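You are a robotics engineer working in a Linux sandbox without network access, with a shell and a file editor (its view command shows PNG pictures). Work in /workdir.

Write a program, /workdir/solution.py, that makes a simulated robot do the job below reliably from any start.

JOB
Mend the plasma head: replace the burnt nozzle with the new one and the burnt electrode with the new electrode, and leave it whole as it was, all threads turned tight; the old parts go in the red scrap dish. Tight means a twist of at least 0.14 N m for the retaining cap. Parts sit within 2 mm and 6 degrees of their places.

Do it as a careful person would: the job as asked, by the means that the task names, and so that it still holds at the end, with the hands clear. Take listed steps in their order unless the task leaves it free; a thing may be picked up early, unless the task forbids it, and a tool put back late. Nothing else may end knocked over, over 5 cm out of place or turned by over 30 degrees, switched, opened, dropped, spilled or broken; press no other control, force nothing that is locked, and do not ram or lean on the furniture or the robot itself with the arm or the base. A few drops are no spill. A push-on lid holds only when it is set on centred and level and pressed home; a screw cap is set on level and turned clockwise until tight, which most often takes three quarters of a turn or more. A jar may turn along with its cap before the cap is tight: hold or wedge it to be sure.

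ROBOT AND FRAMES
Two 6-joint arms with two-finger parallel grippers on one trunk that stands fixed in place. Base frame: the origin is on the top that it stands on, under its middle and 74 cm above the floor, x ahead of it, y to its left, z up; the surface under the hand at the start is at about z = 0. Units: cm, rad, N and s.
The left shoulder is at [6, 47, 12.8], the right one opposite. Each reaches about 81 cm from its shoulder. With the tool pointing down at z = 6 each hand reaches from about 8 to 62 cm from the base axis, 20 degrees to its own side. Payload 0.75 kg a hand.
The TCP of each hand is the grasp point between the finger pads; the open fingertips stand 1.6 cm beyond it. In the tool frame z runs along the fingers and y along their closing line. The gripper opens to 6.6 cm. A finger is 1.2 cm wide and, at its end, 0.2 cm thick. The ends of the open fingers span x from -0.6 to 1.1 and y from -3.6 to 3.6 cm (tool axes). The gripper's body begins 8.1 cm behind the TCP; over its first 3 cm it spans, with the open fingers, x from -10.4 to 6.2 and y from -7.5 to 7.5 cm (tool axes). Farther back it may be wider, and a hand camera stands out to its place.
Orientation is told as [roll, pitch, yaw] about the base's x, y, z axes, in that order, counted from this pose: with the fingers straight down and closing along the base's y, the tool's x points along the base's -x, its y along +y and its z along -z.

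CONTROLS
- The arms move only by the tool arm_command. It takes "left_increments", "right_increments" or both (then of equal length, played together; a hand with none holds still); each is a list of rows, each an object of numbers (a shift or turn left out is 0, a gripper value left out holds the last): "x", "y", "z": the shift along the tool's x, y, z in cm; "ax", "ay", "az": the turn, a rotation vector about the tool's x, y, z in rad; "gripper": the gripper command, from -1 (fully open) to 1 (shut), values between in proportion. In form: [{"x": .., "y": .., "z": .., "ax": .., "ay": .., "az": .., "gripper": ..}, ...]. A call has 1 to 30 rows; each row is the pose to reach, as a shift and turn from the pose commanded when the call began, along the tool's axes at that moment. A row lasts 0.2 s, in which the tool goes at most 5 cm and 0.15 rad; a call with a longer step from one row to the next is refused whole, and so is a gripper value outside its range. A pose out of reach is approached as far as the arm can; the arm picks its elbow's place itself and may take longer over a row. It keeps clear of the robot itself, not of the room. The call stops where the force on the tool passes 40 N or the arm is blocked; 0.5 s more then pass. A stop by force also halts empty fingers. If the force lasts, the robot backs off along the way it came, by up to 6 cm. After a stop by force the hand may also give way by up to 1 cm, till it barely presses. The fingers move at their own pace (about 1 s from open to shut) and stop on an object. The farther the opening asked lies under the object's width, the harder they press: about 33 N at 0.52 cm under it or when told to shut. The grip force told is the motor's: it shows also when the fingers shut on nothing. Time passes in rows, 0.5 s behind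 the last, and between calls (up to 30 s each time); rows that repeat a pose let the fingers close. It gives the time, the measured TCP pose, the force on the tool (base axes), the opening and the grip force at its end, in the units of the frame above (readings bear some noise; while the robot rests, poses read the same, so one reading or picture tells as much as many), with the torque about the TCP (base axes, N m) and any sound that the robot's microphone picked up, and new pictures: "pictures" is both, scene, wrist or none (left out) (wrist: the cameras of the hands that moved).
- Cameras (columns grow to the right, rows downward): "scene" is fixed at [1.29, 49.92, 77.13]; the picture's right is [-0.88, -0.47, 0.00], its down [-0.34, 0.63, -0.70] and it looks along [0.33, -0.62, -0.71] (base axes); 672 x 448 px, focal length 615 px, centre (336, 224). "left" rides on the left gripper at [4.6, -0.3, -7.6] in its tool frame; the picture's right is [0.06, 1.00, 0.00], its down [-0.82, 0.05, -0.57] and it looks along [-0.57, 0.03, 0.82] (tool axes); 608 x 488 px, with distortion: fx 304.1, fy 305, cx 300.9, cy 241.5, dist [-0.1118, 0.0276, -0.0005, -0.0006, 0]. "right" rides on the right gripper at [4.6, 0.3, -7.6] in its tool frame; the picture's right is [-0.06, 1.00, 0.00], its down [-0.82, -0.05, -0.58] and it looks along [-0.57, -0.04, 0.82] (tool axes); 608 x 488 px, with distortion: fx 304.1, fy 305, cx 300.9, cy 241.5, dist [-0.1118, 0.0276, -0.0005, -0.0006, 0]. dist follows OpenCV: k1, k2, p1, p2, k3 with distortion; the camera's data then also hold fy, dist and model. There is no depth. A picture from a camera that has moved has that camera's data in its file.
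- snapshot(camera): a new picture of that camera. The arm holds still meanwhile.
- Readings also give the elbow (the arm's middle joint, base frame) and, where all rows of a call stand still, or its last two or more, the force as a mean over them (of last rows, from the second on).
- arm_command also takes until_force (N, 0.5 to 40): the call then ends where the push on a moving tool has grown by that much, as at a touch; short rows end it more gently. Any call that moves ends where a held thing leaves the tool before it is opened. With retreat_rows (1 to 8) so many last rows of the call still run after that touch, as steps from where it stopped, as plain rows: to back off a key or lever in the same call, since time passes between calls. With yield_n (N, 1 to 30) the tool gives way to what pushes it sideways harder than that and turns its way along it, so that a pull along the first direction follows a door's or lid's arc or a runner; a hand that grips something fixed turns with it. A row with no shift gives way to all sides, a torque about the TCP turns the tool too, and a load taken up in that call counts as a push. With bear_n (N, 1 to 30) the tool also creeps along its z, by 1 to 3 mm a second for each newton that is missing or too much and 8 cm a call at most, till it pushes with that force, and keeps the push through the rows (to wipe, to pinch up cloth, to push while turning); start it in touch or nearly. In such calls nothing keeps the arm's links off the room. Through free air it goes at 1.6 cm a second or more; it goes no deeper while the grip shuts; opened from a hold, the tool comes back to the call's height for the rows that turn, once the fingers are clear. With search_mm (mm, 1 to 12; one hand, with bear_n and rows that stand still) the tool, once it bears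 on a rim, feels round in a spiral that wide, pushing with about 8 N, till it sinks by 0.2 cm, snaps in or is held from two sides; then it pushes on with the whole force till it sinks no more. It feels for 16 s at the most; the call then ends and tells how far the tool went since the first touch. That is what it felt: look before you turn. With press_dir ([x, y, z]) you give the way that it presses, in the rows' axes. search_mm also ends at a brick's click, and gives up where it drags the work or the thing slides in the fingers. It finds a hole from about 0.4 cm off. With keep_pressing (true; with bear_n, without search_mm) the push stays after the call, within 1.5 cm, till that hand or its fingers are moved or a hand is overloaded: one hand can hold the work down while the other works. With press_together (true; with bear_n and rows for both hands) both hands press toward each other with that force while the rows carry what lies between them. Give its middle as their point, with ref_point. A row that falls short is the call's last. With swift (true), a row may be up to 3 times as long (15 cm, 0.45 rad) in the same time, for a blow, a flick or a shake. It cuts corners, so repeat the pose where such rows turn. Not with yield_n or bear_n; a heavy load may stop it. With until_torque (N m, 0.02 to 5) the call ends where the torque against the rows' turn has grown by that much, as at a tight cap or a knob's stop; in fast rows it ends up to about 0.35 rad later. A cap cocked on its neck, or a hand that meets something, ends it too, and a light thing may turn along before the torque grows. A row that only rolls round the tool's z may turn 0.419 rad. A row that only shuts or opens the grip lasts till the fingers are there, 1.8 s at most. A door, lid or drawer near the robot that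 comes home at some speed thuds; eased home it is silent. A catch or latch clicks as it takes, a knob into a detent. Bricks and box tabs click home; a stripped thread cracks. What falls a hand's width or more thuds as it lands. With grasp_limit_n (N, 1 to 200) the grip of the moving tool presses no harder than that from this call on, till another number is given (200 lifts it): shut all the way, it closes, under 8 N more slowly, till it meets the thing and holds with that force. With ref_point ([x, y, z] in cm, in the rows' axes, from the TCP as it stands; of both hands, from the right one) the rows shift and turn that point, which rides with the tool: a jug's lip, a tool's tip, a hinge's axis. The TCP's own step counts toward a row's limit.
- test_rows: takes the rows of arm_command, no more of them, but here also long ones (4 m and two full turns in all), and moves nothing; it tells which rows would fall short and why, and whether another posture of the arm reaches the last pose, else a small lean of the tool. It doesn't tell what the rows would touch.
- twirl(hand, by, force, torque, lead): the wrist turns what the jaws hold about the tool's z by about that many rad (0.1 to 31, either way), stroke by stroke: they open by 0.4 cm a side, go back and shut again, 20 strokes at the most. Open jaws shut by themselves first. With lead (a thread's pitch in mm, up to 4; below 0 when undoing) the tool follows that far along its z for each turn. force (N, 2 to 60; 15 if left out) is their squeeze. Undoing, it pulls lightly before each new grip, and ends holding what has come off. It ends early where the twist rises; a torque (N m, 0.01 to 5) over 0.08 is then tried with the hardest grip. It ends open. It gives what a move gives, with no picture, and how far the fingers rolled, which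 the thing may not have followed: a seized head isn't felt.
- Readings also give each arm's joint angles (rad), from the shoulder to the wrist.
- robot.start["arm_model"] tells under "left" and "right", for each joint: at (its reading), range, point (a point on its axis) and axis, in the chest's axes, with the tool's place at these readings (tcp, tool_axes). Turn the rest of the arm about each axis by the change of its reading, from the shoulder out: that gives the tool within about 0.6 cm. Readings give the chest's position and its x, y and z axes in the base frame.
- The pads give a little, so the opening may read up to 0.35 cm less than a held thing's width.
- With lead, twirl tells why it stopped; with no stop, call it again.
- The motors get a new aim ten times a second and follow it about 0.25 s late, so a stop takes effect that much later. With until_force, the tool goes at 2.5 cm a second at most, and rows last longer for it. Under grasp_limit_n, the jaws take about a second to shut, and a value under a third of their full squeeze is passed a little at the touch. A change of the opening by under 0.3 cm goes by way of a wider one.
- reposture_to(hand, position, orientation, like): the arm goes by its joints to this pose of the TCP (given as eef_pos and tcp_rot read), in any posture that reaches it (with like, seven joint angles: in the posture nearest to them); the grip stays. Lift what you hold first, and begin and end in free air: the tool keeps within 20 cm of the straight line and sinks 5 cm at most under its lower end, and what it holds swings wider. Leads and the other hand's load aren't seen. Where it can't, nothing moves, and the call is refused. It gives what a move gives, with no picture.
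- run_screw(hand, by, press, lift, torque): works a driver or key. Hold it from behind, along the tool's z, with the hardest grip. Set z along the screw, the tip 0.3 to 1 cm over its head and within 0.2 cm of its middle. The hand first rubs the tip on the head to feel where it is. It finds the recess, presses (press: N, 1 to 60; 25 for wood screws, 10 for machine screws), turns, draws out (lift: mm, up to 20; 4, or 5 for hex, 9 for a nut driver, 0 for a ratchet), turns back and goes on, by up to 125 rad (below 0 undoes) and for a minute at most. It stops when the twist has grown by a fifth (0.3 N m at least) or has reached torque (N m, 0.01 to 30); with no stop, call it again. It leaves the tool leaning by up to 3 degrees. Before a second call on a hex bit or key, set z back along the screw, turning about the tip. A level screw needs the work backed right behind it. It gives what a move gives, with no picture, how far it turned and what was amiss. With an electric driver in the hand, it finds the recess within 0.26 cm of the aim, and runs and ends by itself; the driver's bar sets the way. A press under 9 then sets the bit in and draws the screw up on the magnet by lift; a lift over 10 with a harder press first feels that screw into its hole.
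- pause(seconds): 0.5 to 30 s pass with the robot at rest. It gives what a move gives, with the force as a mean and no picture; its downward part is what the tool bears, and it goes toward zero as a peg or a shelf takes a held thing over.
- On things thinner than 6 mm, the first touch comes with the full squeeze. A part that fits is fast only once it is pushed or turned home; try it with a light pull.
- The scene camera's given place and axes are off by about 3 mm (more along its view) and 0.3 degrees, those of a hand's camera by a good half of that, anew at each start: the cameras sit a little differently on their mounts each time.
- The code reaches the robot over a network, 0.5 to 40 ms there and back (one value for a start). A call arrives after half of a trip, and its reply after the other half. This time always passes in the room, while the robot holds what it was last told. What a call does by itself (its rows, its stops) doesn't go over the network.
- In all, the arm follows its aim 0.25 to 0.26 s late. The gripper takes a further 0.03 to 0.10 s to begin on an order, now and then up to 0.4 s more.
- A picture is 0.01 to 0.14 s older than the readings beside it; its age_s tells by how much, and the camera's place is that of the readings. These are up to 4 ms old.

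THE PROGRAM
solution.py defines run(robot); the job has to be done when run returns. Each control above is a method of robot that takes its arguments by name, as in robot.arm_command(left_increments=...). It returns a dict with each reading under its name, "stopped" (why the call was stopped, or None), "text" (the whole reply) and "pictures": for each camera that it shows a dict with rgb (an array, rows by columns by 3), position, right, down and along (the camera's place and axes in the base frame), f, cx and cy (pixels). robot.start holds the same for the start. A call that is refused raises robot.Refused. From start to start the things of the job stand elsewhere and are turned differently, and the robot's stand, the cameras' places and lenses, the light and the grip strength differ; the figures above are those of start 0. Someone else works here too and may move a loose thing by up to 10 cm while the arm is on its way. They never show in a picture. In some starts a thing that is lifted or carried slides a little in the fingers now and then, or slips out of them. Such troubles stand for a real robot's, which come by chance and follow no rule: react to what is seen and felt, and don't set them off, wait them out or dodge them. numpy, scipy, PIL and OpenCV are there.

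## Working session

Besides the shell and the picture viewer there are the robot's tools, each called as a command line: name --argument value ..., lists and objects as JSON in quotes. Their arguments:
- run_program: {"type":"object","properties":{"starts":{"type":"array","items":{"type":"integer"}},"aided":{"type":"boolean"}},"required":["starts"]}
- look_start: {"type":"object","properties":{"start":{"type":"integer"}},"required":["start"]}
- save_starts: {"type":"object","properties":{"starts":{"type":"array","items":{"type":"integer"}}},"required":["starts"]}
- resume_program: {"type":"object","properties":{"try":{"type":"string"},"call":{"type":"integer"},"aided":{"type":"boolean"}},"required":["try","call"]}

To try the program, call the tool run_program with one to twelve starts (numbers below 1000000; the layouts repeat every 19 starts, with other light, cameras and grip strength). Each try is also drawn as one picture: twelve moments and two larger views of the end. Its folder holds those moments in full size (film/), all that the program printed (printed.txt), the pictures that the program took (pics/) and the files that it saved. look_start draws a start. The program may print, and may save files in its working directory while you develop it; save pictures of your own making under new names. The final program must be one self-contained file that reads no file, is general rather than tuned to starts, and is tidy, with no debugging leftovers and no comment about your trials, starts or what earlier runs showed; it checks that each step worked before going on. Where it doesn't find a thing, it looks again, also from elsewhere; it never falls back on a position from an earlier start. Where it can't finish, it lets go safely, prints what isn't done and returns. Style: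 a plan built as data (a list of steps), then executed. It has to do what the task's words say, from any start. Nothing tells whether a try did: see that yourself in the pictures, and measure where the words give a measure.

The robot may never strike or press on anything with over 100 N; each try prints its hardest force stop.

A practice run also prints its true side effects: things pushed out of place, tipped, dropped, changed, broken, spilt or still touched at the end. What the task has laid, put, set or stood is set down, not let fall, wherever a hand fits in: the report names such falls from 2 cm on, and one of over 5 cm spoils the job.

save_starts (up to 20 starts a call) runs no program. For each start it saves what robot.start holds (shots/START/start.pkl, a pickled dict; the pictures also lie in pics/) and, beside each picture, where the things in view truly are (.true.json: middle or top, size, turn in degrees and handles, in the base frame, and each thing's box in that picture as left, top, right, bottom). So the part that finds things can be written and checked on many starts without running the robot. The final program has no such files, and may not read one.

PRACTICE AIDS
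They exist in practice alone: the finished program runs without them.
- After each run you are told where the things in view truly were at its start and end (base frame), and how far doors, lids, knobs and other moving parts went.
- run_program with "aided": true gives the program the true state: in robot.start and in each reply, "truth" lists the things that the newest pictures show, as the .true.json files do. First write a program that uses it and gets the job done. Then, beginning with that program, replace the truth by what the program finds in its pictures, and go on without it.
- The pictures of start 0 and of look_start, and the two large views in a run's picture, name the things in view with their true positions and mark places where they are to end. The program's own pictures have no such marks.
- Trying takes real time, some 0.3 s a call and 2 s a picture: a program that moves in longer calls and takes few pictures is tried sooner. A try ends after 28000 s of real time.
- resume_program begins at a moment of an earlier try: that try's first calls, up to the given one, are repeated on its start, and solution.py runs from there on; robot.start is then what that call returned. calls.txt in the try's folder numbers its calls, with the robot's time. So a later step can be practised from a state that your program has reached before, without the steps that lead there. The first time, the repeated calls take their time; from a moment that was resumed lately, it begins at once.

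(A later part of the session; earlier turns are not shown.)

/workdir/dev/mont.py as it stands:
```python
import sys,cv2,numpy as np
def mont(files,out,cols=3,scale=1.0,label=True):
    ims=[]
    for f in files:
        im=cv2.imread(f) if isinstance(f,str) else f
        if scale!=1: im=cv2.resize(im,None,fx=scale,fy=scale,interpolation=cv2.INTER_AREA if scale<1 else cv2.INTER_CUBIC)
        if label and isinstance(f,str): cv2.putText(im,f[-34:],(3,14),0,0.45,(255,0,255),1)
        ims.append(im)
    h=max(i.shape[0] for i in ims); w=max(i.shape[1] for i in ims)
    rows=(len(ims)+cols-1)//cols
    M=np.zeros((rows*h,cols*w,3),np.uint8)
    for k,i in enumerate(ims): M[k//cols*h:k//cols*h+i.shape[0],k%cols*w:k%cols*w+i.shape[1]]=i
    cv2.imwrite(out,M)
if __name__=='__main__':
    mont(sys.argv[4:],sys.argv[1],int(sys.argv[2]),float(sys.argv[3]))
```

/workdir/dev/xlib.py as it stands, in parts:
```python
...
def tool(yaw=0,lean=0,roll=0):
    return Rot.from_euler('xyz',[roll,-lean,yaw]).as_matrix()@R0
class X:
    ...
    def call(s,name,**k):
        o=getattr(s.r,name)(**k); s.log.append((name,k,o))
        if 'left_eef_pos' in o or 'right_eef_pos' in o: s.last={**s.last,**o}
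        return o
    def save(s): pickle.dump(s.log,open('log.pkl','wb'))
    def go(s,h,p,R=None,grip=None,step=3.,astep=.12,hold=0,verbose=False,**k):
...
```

View /workdir/view/a.png

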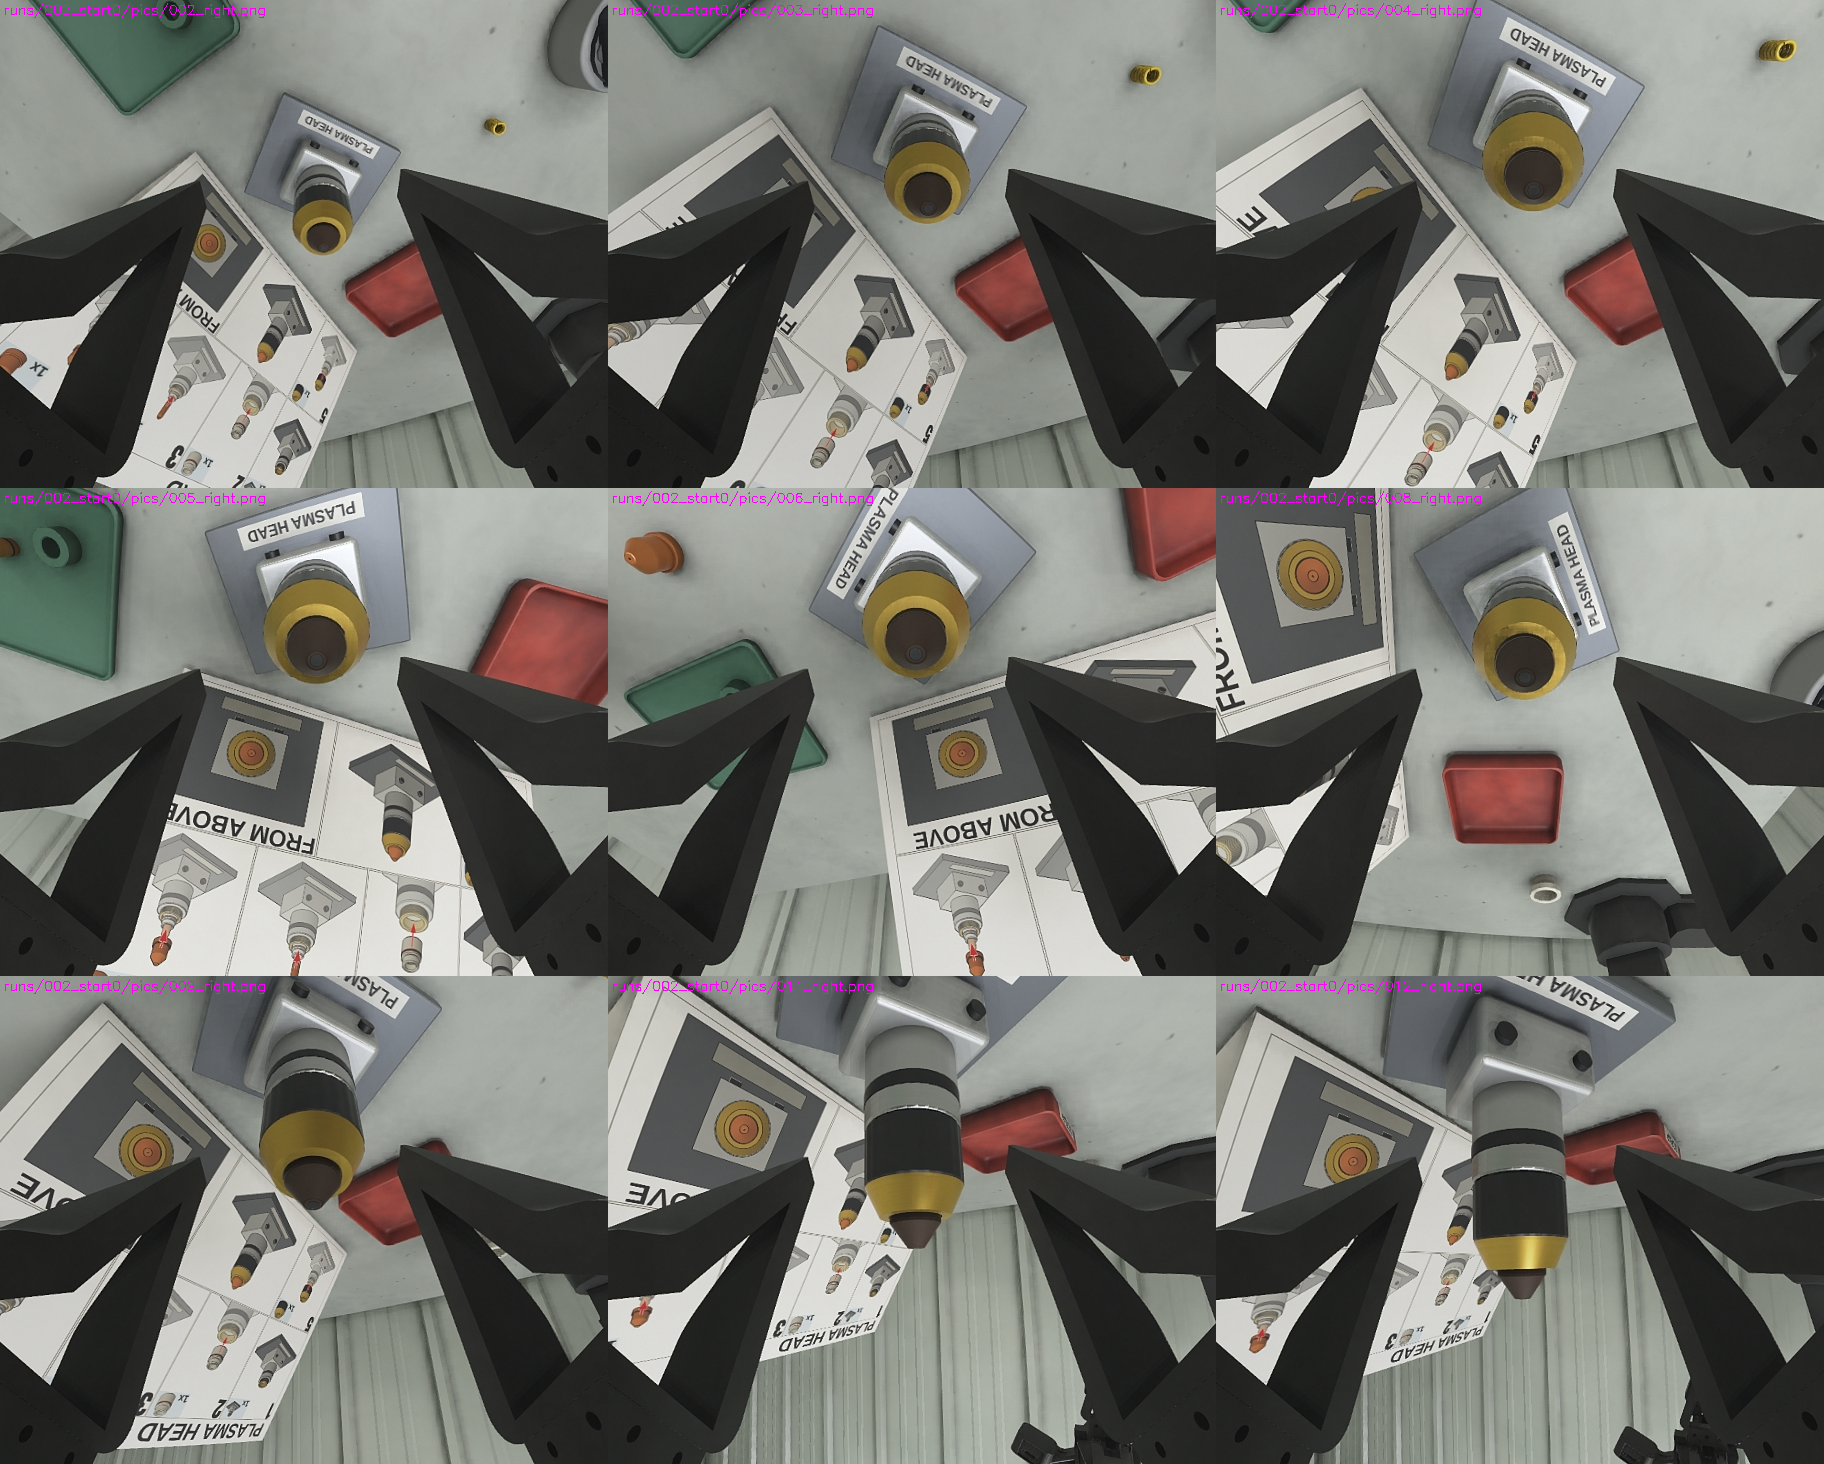

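```bash
cd /workdir; cat > dev/vis.py <<'E'
import numpy as np, cv2, pickle, json
from scipy.spatial.transform import Rotation as Rot
def camRp(p): return np.array([p['right'],p['down'],p['along']]).T, np.array(p['position'],float)
def proj(pic,P,Rp=None):
    R,c=Rp or camRp(pic)
    q=(np.asarray(P,float)-c)@R
    x=q[...,0]/q[...,2]; y=q[...,1]/q[...,2]
    if 'dist' in pic:
        k1,k2,p1,p2,k3=pic['dist']; r2=x*x+y*y; g=1+r2*(k1+r2*(k2+r2*k3))
        x,y=x*g+2*p1*x*y+p2*(r2+2*x*x), y*g+p1*(r2+2*y*y)+2*p2*x*y
    return np.stack([pic['f']*x+pic['cx'],pic.get('fy',pic['f'])*y+pic['cy']],-1)
def circle(c,r,z,n=60):
    a=np.linspace(0,2*np.pi,n); return np.stack([c[0]+r*np.cos(a),c[1]+r*np.sin(a),z+0*a],-1)
def rect(c,yaw,sx,sy,z):
    R=Rot.from_euler('z',yaw).as_matrix(); K=np.array([[1,1],[1,-1],[-1,-1],[-1,1],[1,1]])*[sx/2,sy/2]
    P=np.concatenate([np.linspace(K[i],K[i+1],12) for i in range(4)]); P=np.c_[P,np.full(len(P),z)]
    return P@R.T+[c[0],c[1],0]
def draw(im,uv,s=1,col=(255,0,255),off=(0,0)):
    cv2.polylines(im,[np.int32((((uv-off)+.5)*s-.5)*16)],False,col,1,cv2.LINE_AA,4)
def pics(run,cam=None):
    L=pickle.load(open(run+'/log.pkl','rb')); out=[]
    for i,(n,k,o) in enumerate(L):
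        for c,p in (o.get('pictures') or {}).items():
            if cam in (None,c): out.append((i,c,p,o))
    return out
E
cat > dev/t.py <<'E'
from vis import *; from mont import mont
ims=[]
for i,c,p,o in pics('runs/002_start0','right')[:9]:
    im=p['rgb'][...,::-1].copy(); H=[30.6,-2.8]
    for P in [rect(H,np.radians(-59),14,12,1),circle(H,2.45,12.9),circle(H,.3,15.9),rect([30.1,19.6],np.radians(-83),13,13,2.8)]:
        draw(im,proj(p,P))
    ims.append(im)
mont(ims,'view/a.png')
print(pics('runs/002_start0','right')[3][3]['truth'])
E
python3 dev/t.py; python3 -c "
import cv2
im=cv2.imread('runs/002_start0/pics/012_right.png')[0:340,170:450][::-1,::-1]
im2=cv2.imread('runs/002_start0/pics/002_right.png')[80:260,235:415][::-1,::-1]
import sys; sys.path.append('dev'); from mont import mont
mont([cv2.resize(im,None,fx=3.5,fy=3.5,interpolation=cv2.INTER_CUBIC),cv2.resize(im2,None,fx=5.5,fy=5.5,interpolation=cv2.INTER_CUBIC)],'view/c.png',2)"
```

```text
[{'name': 'plasma head', 'centre': [30.6, -2.8, 5.6], 'size': [14.0, 12.0, 11.2], 'yaw': -59.0, 'tilt': 0, 'foot_top_z': [0.0, 11.2]}, {'name': 'new electrode', 'centre': [34.3, -27.9, 2.8], 'size': [1.3, 1.3, 4.6], 'yaw': -148.0, 'tilt': 0, 'foot_top_z': [0.5, 5.1]}, {'name': 'new nozzle', 'centre': [20.1, -20.7, 2.0], 'size': [3.0, 3.0, 4.0], 'yaw': 42.0, 'tilt': 0, 'foot_top_z': [0.0, 4.0]}, {'name': 'retaining cap', 'centre': [30.6, -2.8, 12.3], 'size': [4.9, 4.9, 4.4], 'yaw': -59.0, 'tilt': 0, 'foot_top_z': [10.1, 14.5]}, {'name': 'burnt nozzle', 'centre': [30.6, -2.8, 13.9], 'size': [3.0, 3.0, 4.0], 'yaw': -59.0, 'tilt': 0, 'foot_top_z': [11.9, 15.9]}, {'name': 'red scrap dish', 'top': [30.1, 19.6, 0.4], 'size': [11.6, 11.6], 'yaw': -83.0}, {'name': 'head leaflet', 'centre': [51.6, 8.1, 13.3], 'size': [42.0, 19.3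, 26.5], 'yaw': -92.0, 'tilt': 0, 'foot_top_z': [0.0, 26.5]}, {'name': 'die spring', 'centre': [12.0, 3.0, 1.1], 'size': [1.4, 1.4, 2.2], 'yaw': -85.0, 'tilt': 0, 'foot_top_z': [0.0, 2.2]}, {'name': 'insulating bush', 'centre': [22.0, 39.0, 1.3], 'size': [5.0, 5.0, 2.6], 'yaw': -94.0, 'tilt': 0, 'foot_top_z': [0.0, 2.6]}, {'name': 'red scrap dish', 'centre': [30.1, 19.6, 1.4], 'size': [13.0, 13.0, 2.8], 'yaw': -83.0, 'tilt': 0, 'foot_top_z': [0.0, 2.8]}, {'name': 'green spares tray', 'centre': [36.2, -28.0, 1.2], 'size': [18.0, 16.0, 2.3], 'yaw': -94.0, 'tilt': 0, 'foot_top_z': [0.0, 2.3]}, {'name': 'die spring', 'centre': [10.0, -31.0, 1.1], 'size': [1.4, 1.4, 2.2], 'yaw': -99.0, 'tilt': 0, 'foot_top_z': [0.0, 2.2]}]
```

View /workdir/view/a.png

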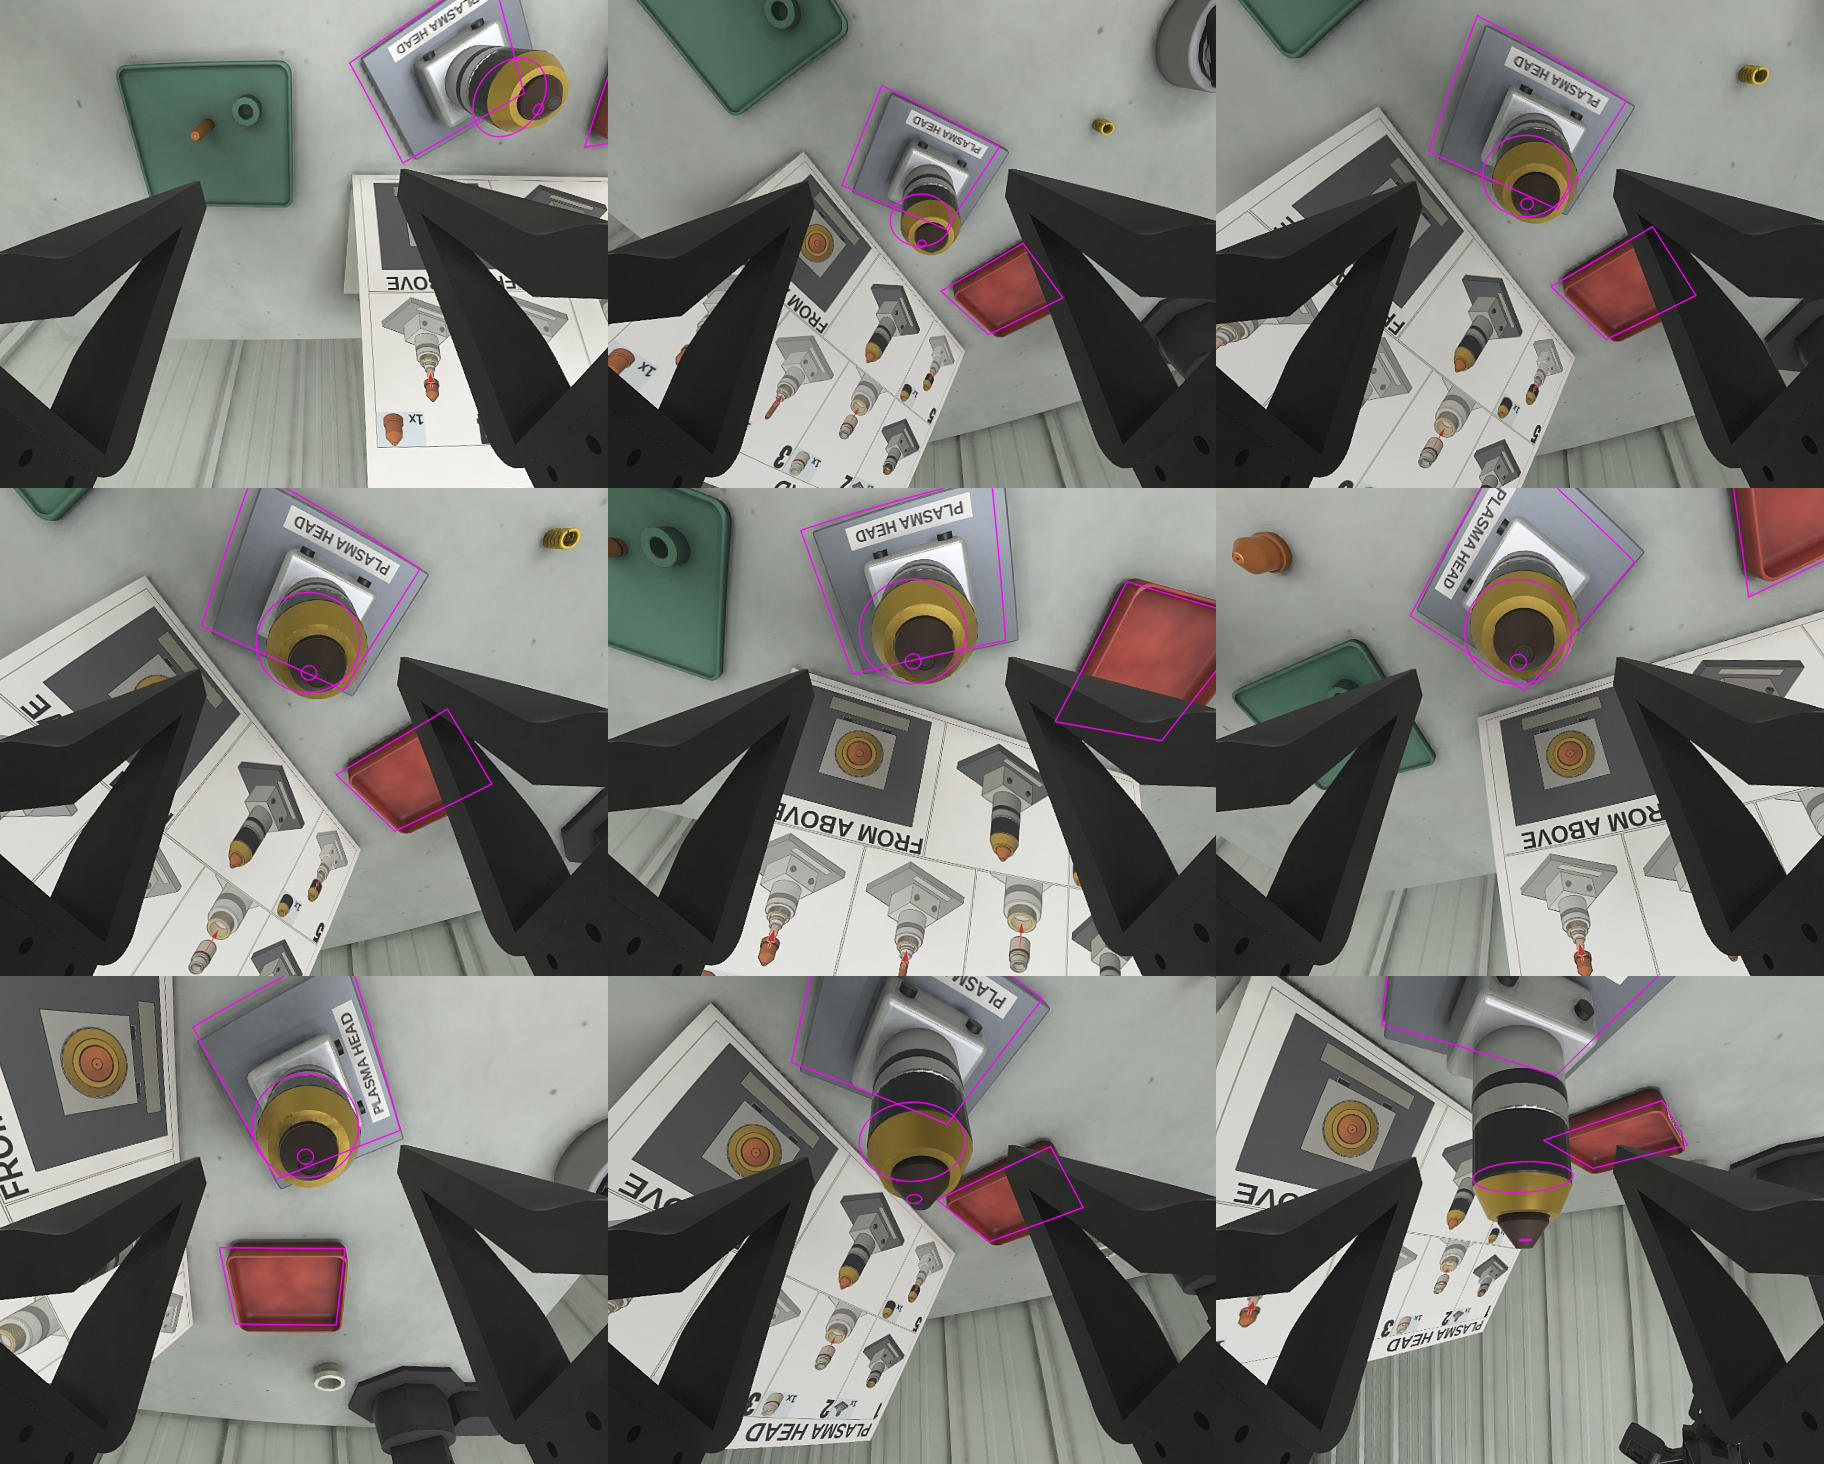

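View /workdir/view/c.png

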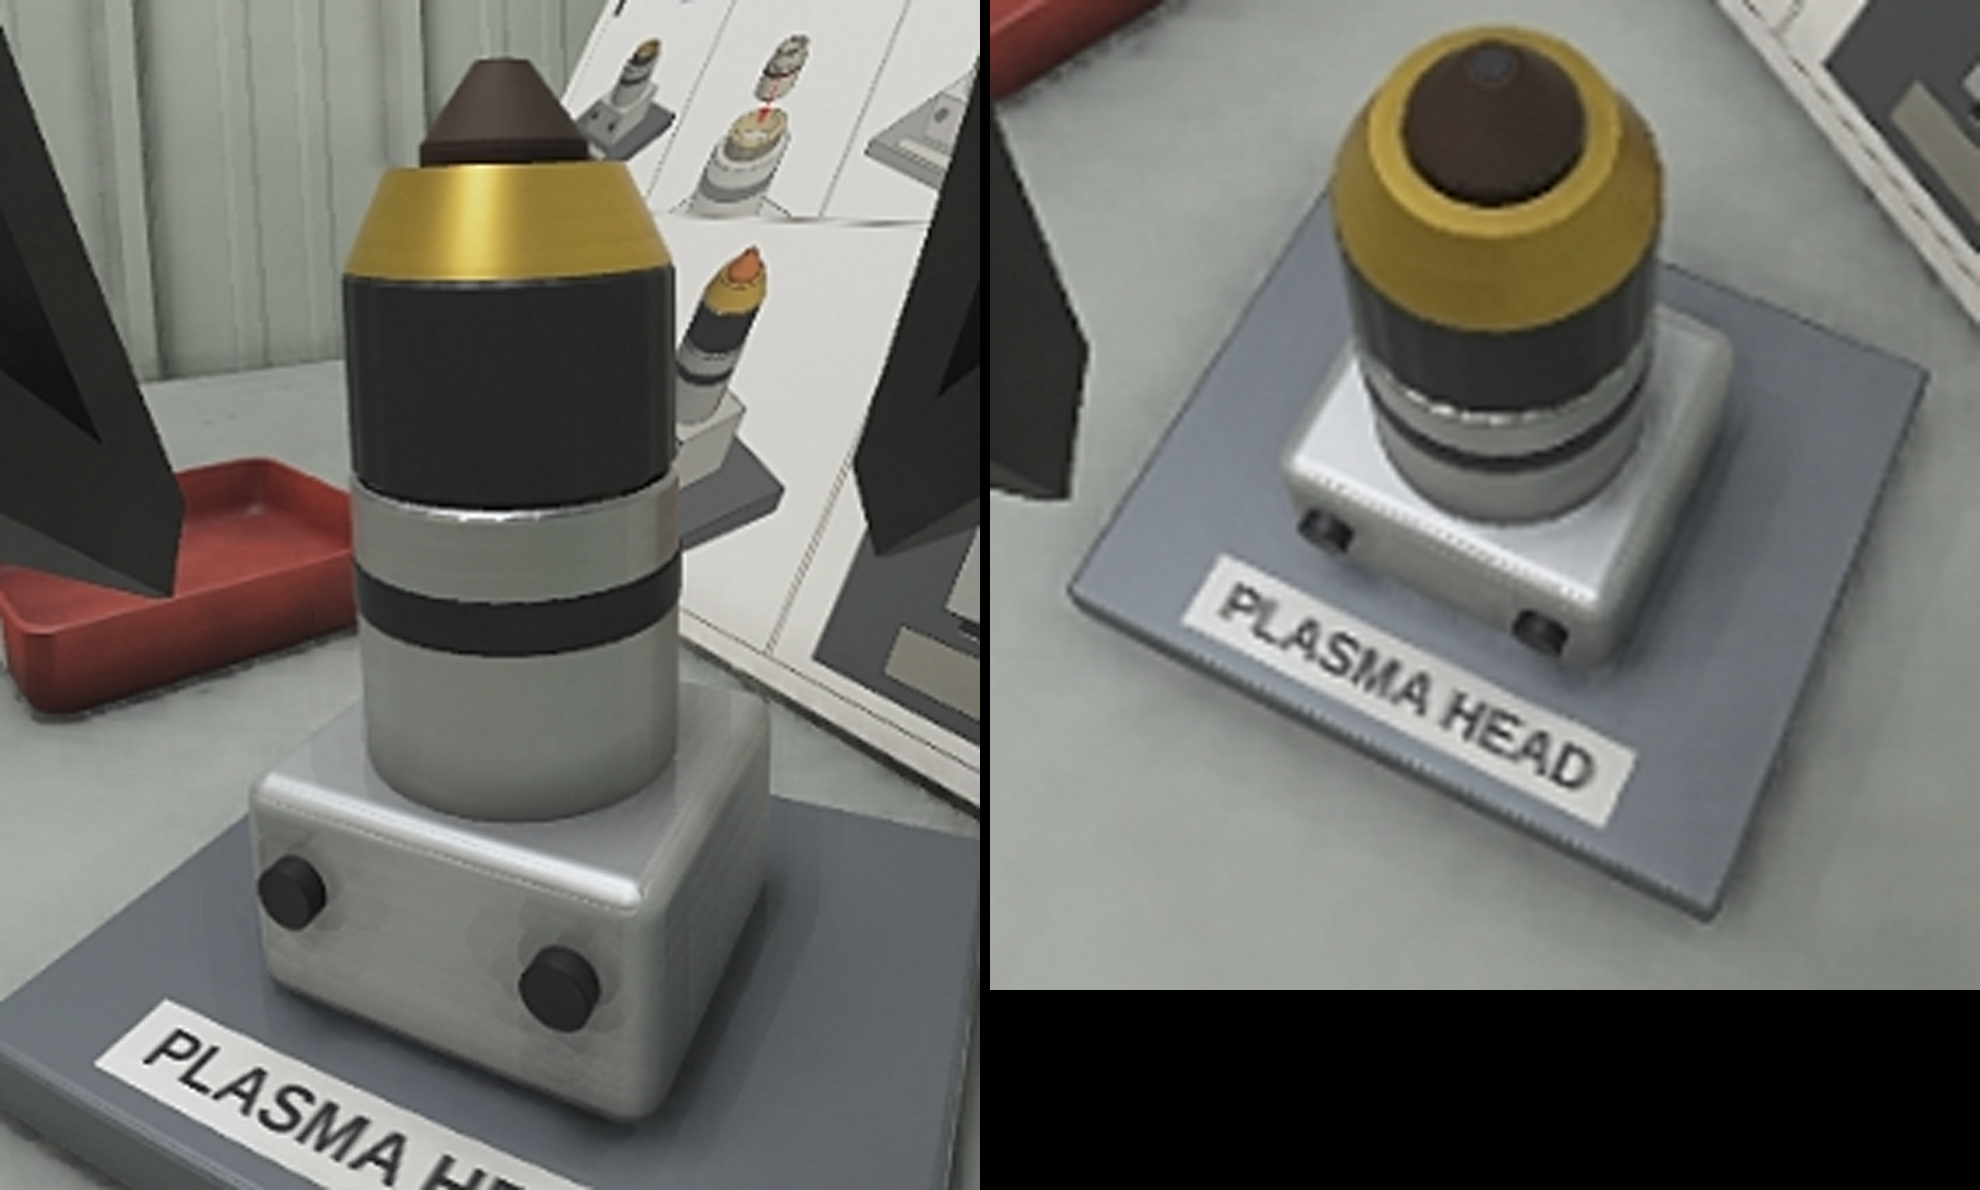

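```bash
cd /workdir; cat > dev/e2.py <<'E'
def run(robot):
    x=X(robot)
    H=np.array([30.6,-2.8,0])
    try:
        az=np.arctan2(H[1]+47,H[0]-6)
        u=np.array([np.cos(az),np.sin(az),0]); v=np.array([-u[1],u[0],0])
        x.go('left',[22,28,28])
        x.go('left',[20,12,16],tool(-0.96,0.7))
        H=H+.35*v+.2*u
        x.go('right',H+[0,0,20],tool(az,0),hold=3)
        x.go('right',H+[0,0,12.2],hold=3,step=1.5,pictures='both')
        x.call('snapshot',camera='left')
        x.go('right',H+[0,0,12.2],grip=1,hold=3,grasp_limit_n=20,pictures='wrist',verbose=True)
        for k in range(4):
            o=x.call('twirl',hand='right',by=-5,force=25,lead=-2); print(o['text'])
            x.call('snapshot',camera='right'); o=x.call('snapshot',camera='left')
            print([t for t in o['truth'] if t['name'] in('retaining cap','plasma head')])
    finally: x.save()
E
cat dev/xlib.py dev/e2.py > solution.py
```

```text
(no output)
```

run_program --starts '[0]' --aided true

```text
start 0: the program ran to its end; ended at 133 s after 18 calls; force stops 0; side effects: ts base is still touched; ts cap is still touched; picture: runs/003_start0/film.png
truly, at the start (base frame, cm): plasma head middle [30.6, -2.8, 5.6], turned -59.0 degrees; new electrode middle [34.3, -27.9, 2.8], turned -148.0 degrees; new nozzle middle [20.1, -20.7, 2.0], turned 42.0 degrees; retaining cap middle [30.6, -2.8, 12.3], turned -59.0 degrees; burnt nozzle middle [30.6, -2.8, 13.9], turned -59.0 degrees; red scrap dish top [30.1, 19.6, 0.4], turned -83.0 degrees; head leaflet middle [51.6, 8.1, 13.3], turned -92.0 degrees; red scrap dish middle [30.1, 19.6, 1.4], turned -83.0 degrees; green spares tray middle [36.2, -28.0, 1.2], turned -94.0 degrees; die spring middle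 [12.0, 3.0, 1.1], turned -85.0 degrees; die spring middle [10.0, -31.0, 1.1], turned -99.0 degrees; insulating bush middle [22.0, 39.0, 1.3], turned -94.0 degrees
truly, at the end (base frame, cm): plasma head middle [30.6, -2.8, 5.6], turned -57.0 degrees; new electrode middle [34.3, -27.9, 2.8], turned -148.0 degrees; new nozzle middle [20.1, -20.7, 2.0], turned 42.0 degrees; retaining cap middle [30.6, -2.8, 12.3], turned 100.0 degrees; burnt nozzle middle [30.6, -2.8, 13.9], turned -57.0 degrees; red scrap dish top [30.1, 19.6, 0.4], turned -83.0 degrees; red scrap dish middle [30.1, 19.6, 1.4], turned -83.0 degrees; die spring middle [12.0, 3.0, 1.1], turned -85.0 degrees; head leaflet middle [51.6, 8.1, 13.3], turned -92.0 degrees; green spares tray middle [36.2, -28.0, 1.2], turned -94.0 degrees; die spring middle [10.0, -31.0, 1.1], turned -99.0 degrees
ntre': [30.6, -2.8, 5.6], 'size': [14.0, 12.0, 11.2], 'yaw': -57.0, 'tilt': 0, 'foot_top_z': [0.0, 11.2]}, {'name': 'retaining cap', 'centre': [30.6, -2.8, 12.3], 'size': [4.9, 4.9, 4.4], 'yaw': 100.0, 'tilt': 0, 'foot_top_z': [10.1, 14.5]}]
clock: 131.4
left_eef_pos: [20.1, 12.03, 16.39]
left_tcp_rot: [0.007, -0.715, -0.964]
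left_wrist_force: [-0.4, 0.1, -0.3]
left_mean force: [0.01, -0.1, 0.19]
left_ft_torque: [-0.03, 0.0, -0.05]
left_gripper_width: 6.6
left_finger_force: 0.0
left_joint angles: [1.309, -0.276, 0.0, 2.251, -0.469, 0.532, 0.677]
left_elbow: [5.1, 48.97, 43.08]
right_eef_pos: [30.44, -2.33, 11.56]
right_tcp_rot: [0.012, -0.007, -2.149]
right_wrist_force: [0.6, -1.4, 4.6]
right_mean force: [0.36, -1.04, 4.83]
right_ft_torque: [-0.01, 0.08, 0.07]
right_gripper_width: 4.9
right_finger_force: 22.1
right_joint angles: [1.075, 0.571, 0.0, 1.108, -0.012, 1.468, -3.06]
right_elbow: [16.27, -28.38, 34.88]
chest position: [0.0, -0.01, 12.8]
chest axes: [[1.0, 0.0, 0.0], [0.0, 1.0, 0.0], [0.0, 0.0, 1.0]]
fingers rolled: 0.0
strokes: 0
stopped: the jaws are shut, and hold nothing
[{'name': 'plasma head', 'centre': [30.6, -2.8, 5.6], 'size': [14.0, 12.0, 11.2], 'yaw': -57.0, 'tilt': 0, 'foot_top_z': [0.0, 11.2]}, {'name': 'retaining cap', 'centre': [30.6, -2.8, 12.3], 'size': [4.9, 4.9, 4.4], 'yaw': 100.0, 'tilt': 0, 'foot_top_z': [10.1, 14.5]}]
clock: 133.4
left_eef_pos: [20.1, 12.03, 16.39]
left_tcp_rot: [0.007, -0.715, -0.964]
left_wrist_force: [-0.2, 0.9, -0.5]
left_mean force: [-0.06, 0.16, -0.05]
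left_ft_torque: [-0.03, 0.0, -0.02]
left_gripper_width: 6.6
left_finger_force: 0.0
left_joint angles: [1.309, -0.276, 0.0, 2.251, -0.469, 0.532, 0.677]
left_elbow: [5.1, 48.97, 43.08]
right_eef_pos: [30.44, -2.33, 11.56]
right_tcp_rot: [0.012, -0.007, -2.149]
right_wrist_force: [0.6, -1.2, 4.0]
right_mean force: [0.38, -0.84, 4.85]
right_ft_torque: [0.0, 0.09, 0.06]
right_gripper_width: 4.9
right_finger_force: 22.1
right_joint angles: [1.075, 0.571, 0.0, 1.108, -0.012, 1.468, -3.06]
right_elbow: [16.27, -28.38, 34.88]
chest position: [0.0, -0.01, 12.8]
chest axes: [[1.0, 0.0, 0.0], [0.0, 1.0, 0.0], [0.0, 0.0, 1.0]]
fingers rolled: 0.0
strokes: 0
stopped: the jaws are shut, and hold nothing
[{'name': 'plasma head', 'centre': [30.6, -2.8, 5.6], 'size': [14.0, 12.0, 11.2], 'yaw': -57.0, 'tilt': 0, 'foot_top_z': [0.0, 11.2]}, {'name': 'retaining cap', 'centre': [30.6, -2.8, 12.3], 'size': [4.9, 4.9, 4.4], 'yaw': 100.0, 'tilt': 0, 'foot_top_z': [10.1, 14.5]}]
```

```bash
cd /workdir; grep -v -E "^left_|chest|elbow" runs/003_start0/printed.txt; ls runs/003_start0/pics | grep png; python3 dev/mont.py view/a.png 3 1 $(ls runs/003_start0/pics/*.png | tail -n +4 | head -9)
```

```text
left t 2.1 cmd [22. 28. 28.] err [ 0.09 -0.33  0.02] rot [-0.4  -0.06 -0.11] F [3.6, -6.5, 5.1] w 6.6 None
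left t 4.7 cmd [20. 12. 16.] err [0.18 0.04 0.82] rot [-0.87 -0.46  0.58] F [1.4, -1.3, 5.1] w 6.6 None
right t 7.6 cmd [30.39 -2.46 20.  ] err [ 0.23 -0.27  0.29] rot [ 0.02 -0.21 -0.51] F [-8.0, -13.7, -6.3] w 6.59 None
right t 9.9 cmd [30.39 -2.46 12.2 ] err [ 0.18 -0.16 -0.5 ] rot [-0.68  0.19 -0.28] F [5.0, 8.7, 2.3] w 6.59 None
right t 12.1 cmd [30.39 -2.46 12.2 ] err [-0.07 -0.05 -0.57] rot [-0.65  0.49  0.12] F [4.5, 8.4, 2.9] w 4.84 None
clock: 12.1
right_eef_pos: [30.32, -2.51, 11.63]
right_tcp_rot: [0.002, 0.014, 1.065]
right_wrist_force: [4.5, 8.4, 2.9]
right_mean force: [4.07, 8.11, 2.36]
right_ft_torque: [-0.06, 0.24, 0.01]
right_gripper_width: 4.84
right_finger_force: 17.9
right_joint angles: [1.07, 0.567, 0.0, 1.112, 0.002, 1.475, 0.003]
right joints allow a turn about the tool's z of: [2.967, -2.967]
clock: 75.7
right_eef_pos: [30.32, -2.53, 11.22]
right_tcp_rot: [0.012, -0.004, -2.799]
right_wrist_force: [-2.5, -5.6, -1.6]
right_mean force: [-2.74, -4.41, -2.2]
right_ft_torque: [0.14, -0.18, -0.04]
right_gripper_width: 6.61
right_finger_force: 0.1
right_joint angles: [1.073, 0.567, 0.0, 1.127, -0.007, 1.457, -2.41]
fingers rolled: -3.91
strokes: 5
[{'name': 'plasma head', 'centre': [30.6, -2.8, 5.6], 'size': [14.0, 12.0, 11.2], 'yaw': -57.0, 'tilt': 0, 'foot_top_z': [0.0, 11.2]}, {'name': 'retaining cap', 'centre': [30.6, -2.8, 12.3], 'size': [4.9, 4.9, 4.4], 'yaw': 99.0, 'tilt': 0, 'foot_top_z': [10.1, 14.5]}]
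clock: 129.3
right_eef_pos: [30.44, -2.33, 11.56]
right_tcp_rot: [0.012, -0.007, -2.149]
right_wrist_force: [0.2, -1.4, 4.3]
right_mean force: [0.39, -1.11, 4.79]
right_ft_torque: [0.04, 0.09, 0.03]
right_gripper_width: 4.9
right_finger_force: 21.6
right_joint angles: [1.075, 0.571, 0.0, 1.108, -0.012, 1.468, -3.06]
fingers rolled: -0.017
strokes: 1
stopped: the grip shut on nothing
[{'name': 'plasma head', 'centre': [30.6, -2.8, 5.6], 'size': [14.0, 12.0, 11.2], 'yaw': -57.0, 'tilt': 0, 'foot_top_z': [0.0, 11.2]}, {'name': 'retaining cap', 'centre': [30.6, -2.8, 12.3], 'size': [4.9, 4.9, 4.4], 'yaw': 100.0, 'tilt': 0, 'foot_top_z': [10.1, 14.5]}]
clock: 131.4
right_eef_pos: [30.44, -2.33, 11.56]
right_tcp_rot: [0.012, -0.007, -2.149]
right_wrist_force: [0.6, -1.4, 4.6]
right_mean force: [0.36, -1.04, 4.83]
right_ft_torque: [-0.01, 0.08, 0.07]
right_gripper_width: 4.9
right_finger_force: 22.1
right_joint angles: [1.075, 0.571, 0.0, 1.108, -0.012, 1.468, -3.06]
fingers rolled: 0.0
strokes: 0
stopped: the jaws are shut, and hold nothing
[{'name': 'plasma head', 'centre': [30.6, -2.8, 5.6], 'size': [14.0, 12.0, 11.2], 'yaw': -57.0, 'tilt': 0, 'foot_top_z': [0.0, 11.2]}, {'name': 'retaining cap', 'centre': [30.6, -2.8, 12.3], 'size': [4.9, 4.9, 4.4], 'yaw': 100.0, 'tilt': 0, 'foot_top_z': [10.1, 14.5]}]
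clock: 133.4
right_eef_pos: [30.44, -2.33, 11.56]
right_tcp_rot: [0.012, -0.007, -2.149]
right_wrist_force: [0.6, -1.2, 4.0]
right_mean force: [0.38, -0.84, 4.85]
right_ft_torque: [0.0, 0.09, 0.06]
right_gripper_width: 4.9
right_finger_force: 22.1
right_joint angles: [1.075, 0.571, 0.0, 1.108, -0.012, 1.468, -3.06]
fingers rolled: 0.0
strokes: 0
stopped: the jaws are shut, and hold nothing
[{'name': 'plasma head', 'centre': [30.6, -2.8, 5.6], 'size': [14.0, 12.0, 11.2], 'yaw': -57.0, 'tilt': 0, 'foot_top_z': [0.0, 11.2]}, {'name': 'retaining cap', 'centre': [30.6, -2.8, 12.3], 'size': [4.9, 4.9, 4.4], 'yaw': 100.0, 'tilt': 0, 'foot_top_z': [10.1, 14.5]}]
000_left.png
000_right.png
000_scene.png
005_right.png
005_scene.png
006_left.png
007_right.png
010_right.png
011_left.png
014_right.png
015_left.png
017_right.png
018_left.png
020_right.png
021_left.png
```

View /workdir/view/a.png

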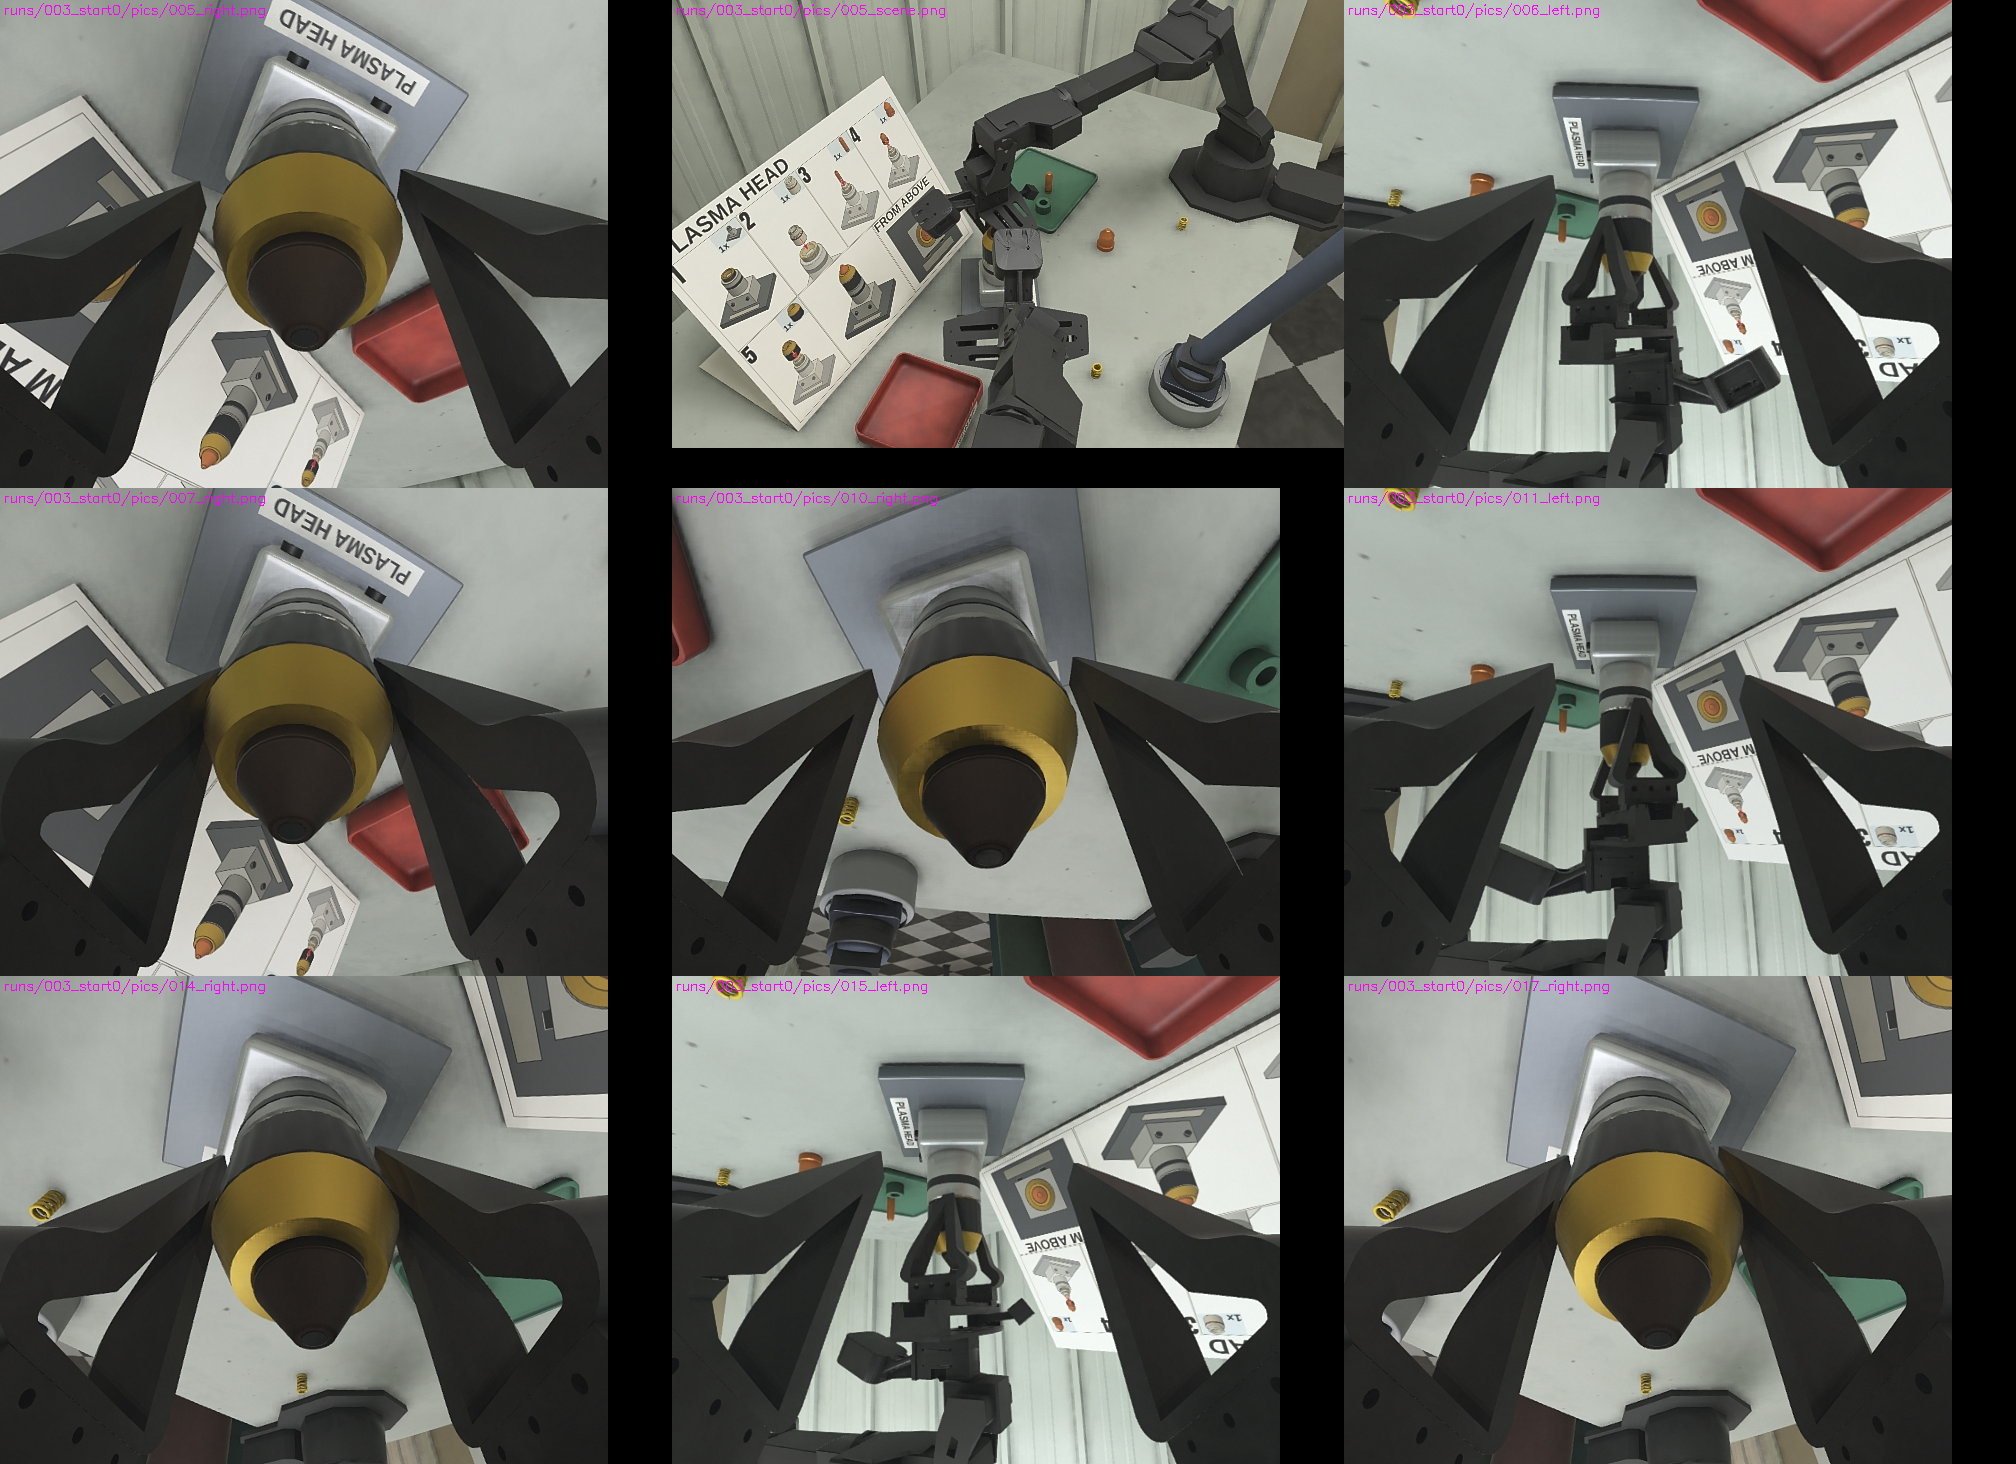

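```bash
cd /workdir; cat >> dev/xlib.py <<'E'
    def tr(s,*names):
        print('   ',[(t['name'],t['centre'],t['yaw'],t['tilt']) for t in s.last['truth'] if 'centre' in t and (any(n in t['name'] for n in names))])
    def roll(s,h,by,dz=0,step=.3,**k):
        p,R=s.cmd[h]; n=int(np.ceil(abs(by)/step))
        rows=[dict(az=by*i/n,z=dz*i/n) for i in range(1,n+1)]
        o=s.call('arm_command',**{h+'_increments':rows},**k); s.cmd[h]=(p+R[:,2]*dz,R@Rot.from_rotvec([0,0,by]).as_matrix())
        print('roll t',o['clock'],o[h+'_eef_pos'],o[h+'_tcp_rot'],'F',o[h+'_wrist_force'],'T',o[h+'_ft_torque'],'w',o[h+'_gripper_width'],o[h+'_finger_force'],'q',o[h+'_joint angles'][-1],o['stopped'])
        return o
E
cat > dev/e2.py <<'E'
def run(robot):
    x=X(robot)
    H=np.array([30.6,-2.8,0])
    try:
        az=np.arctan2(H[1]+47,H[0]-6)
        u=np.array([np.cos(az),np.sin(az),0]); v=np.array([-u[1],u[0],0])
        x.go('left',[22,28,28])
        x.go('left',[20,12,16],tool(-0.96,0.7))
        H=np.array([30.35,-2.45,0])
        x.go('right',H+[0,0,20],tool(az,0),hold=3)
        x.go('right',H+[0,0,12.6],hold=3,step=1.5,pictures='both')
        x.roll('right',1.5)
        for k in range(4):
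            x.go('right',x.cmd['right'][0],grip=1,hold=2,grasp_limit_n=25); x.tr('cap','plasma')
            for j in range(3):
                x.roll('right',-1.0,dz=-.03); x.tr('cap','plasma')
            x.call('snapshot',camera='right');x.call('snapshot',camera='left')
            x.go('right',x.cmd['right'][0],grip=-1,hold=2); x.tr('cap','plasma')
            x.roll('right',3.0)
    finally: x.save()
E
cat dev/xlib.py dev/e2.py > solution.py
```

```text
(no output)
```

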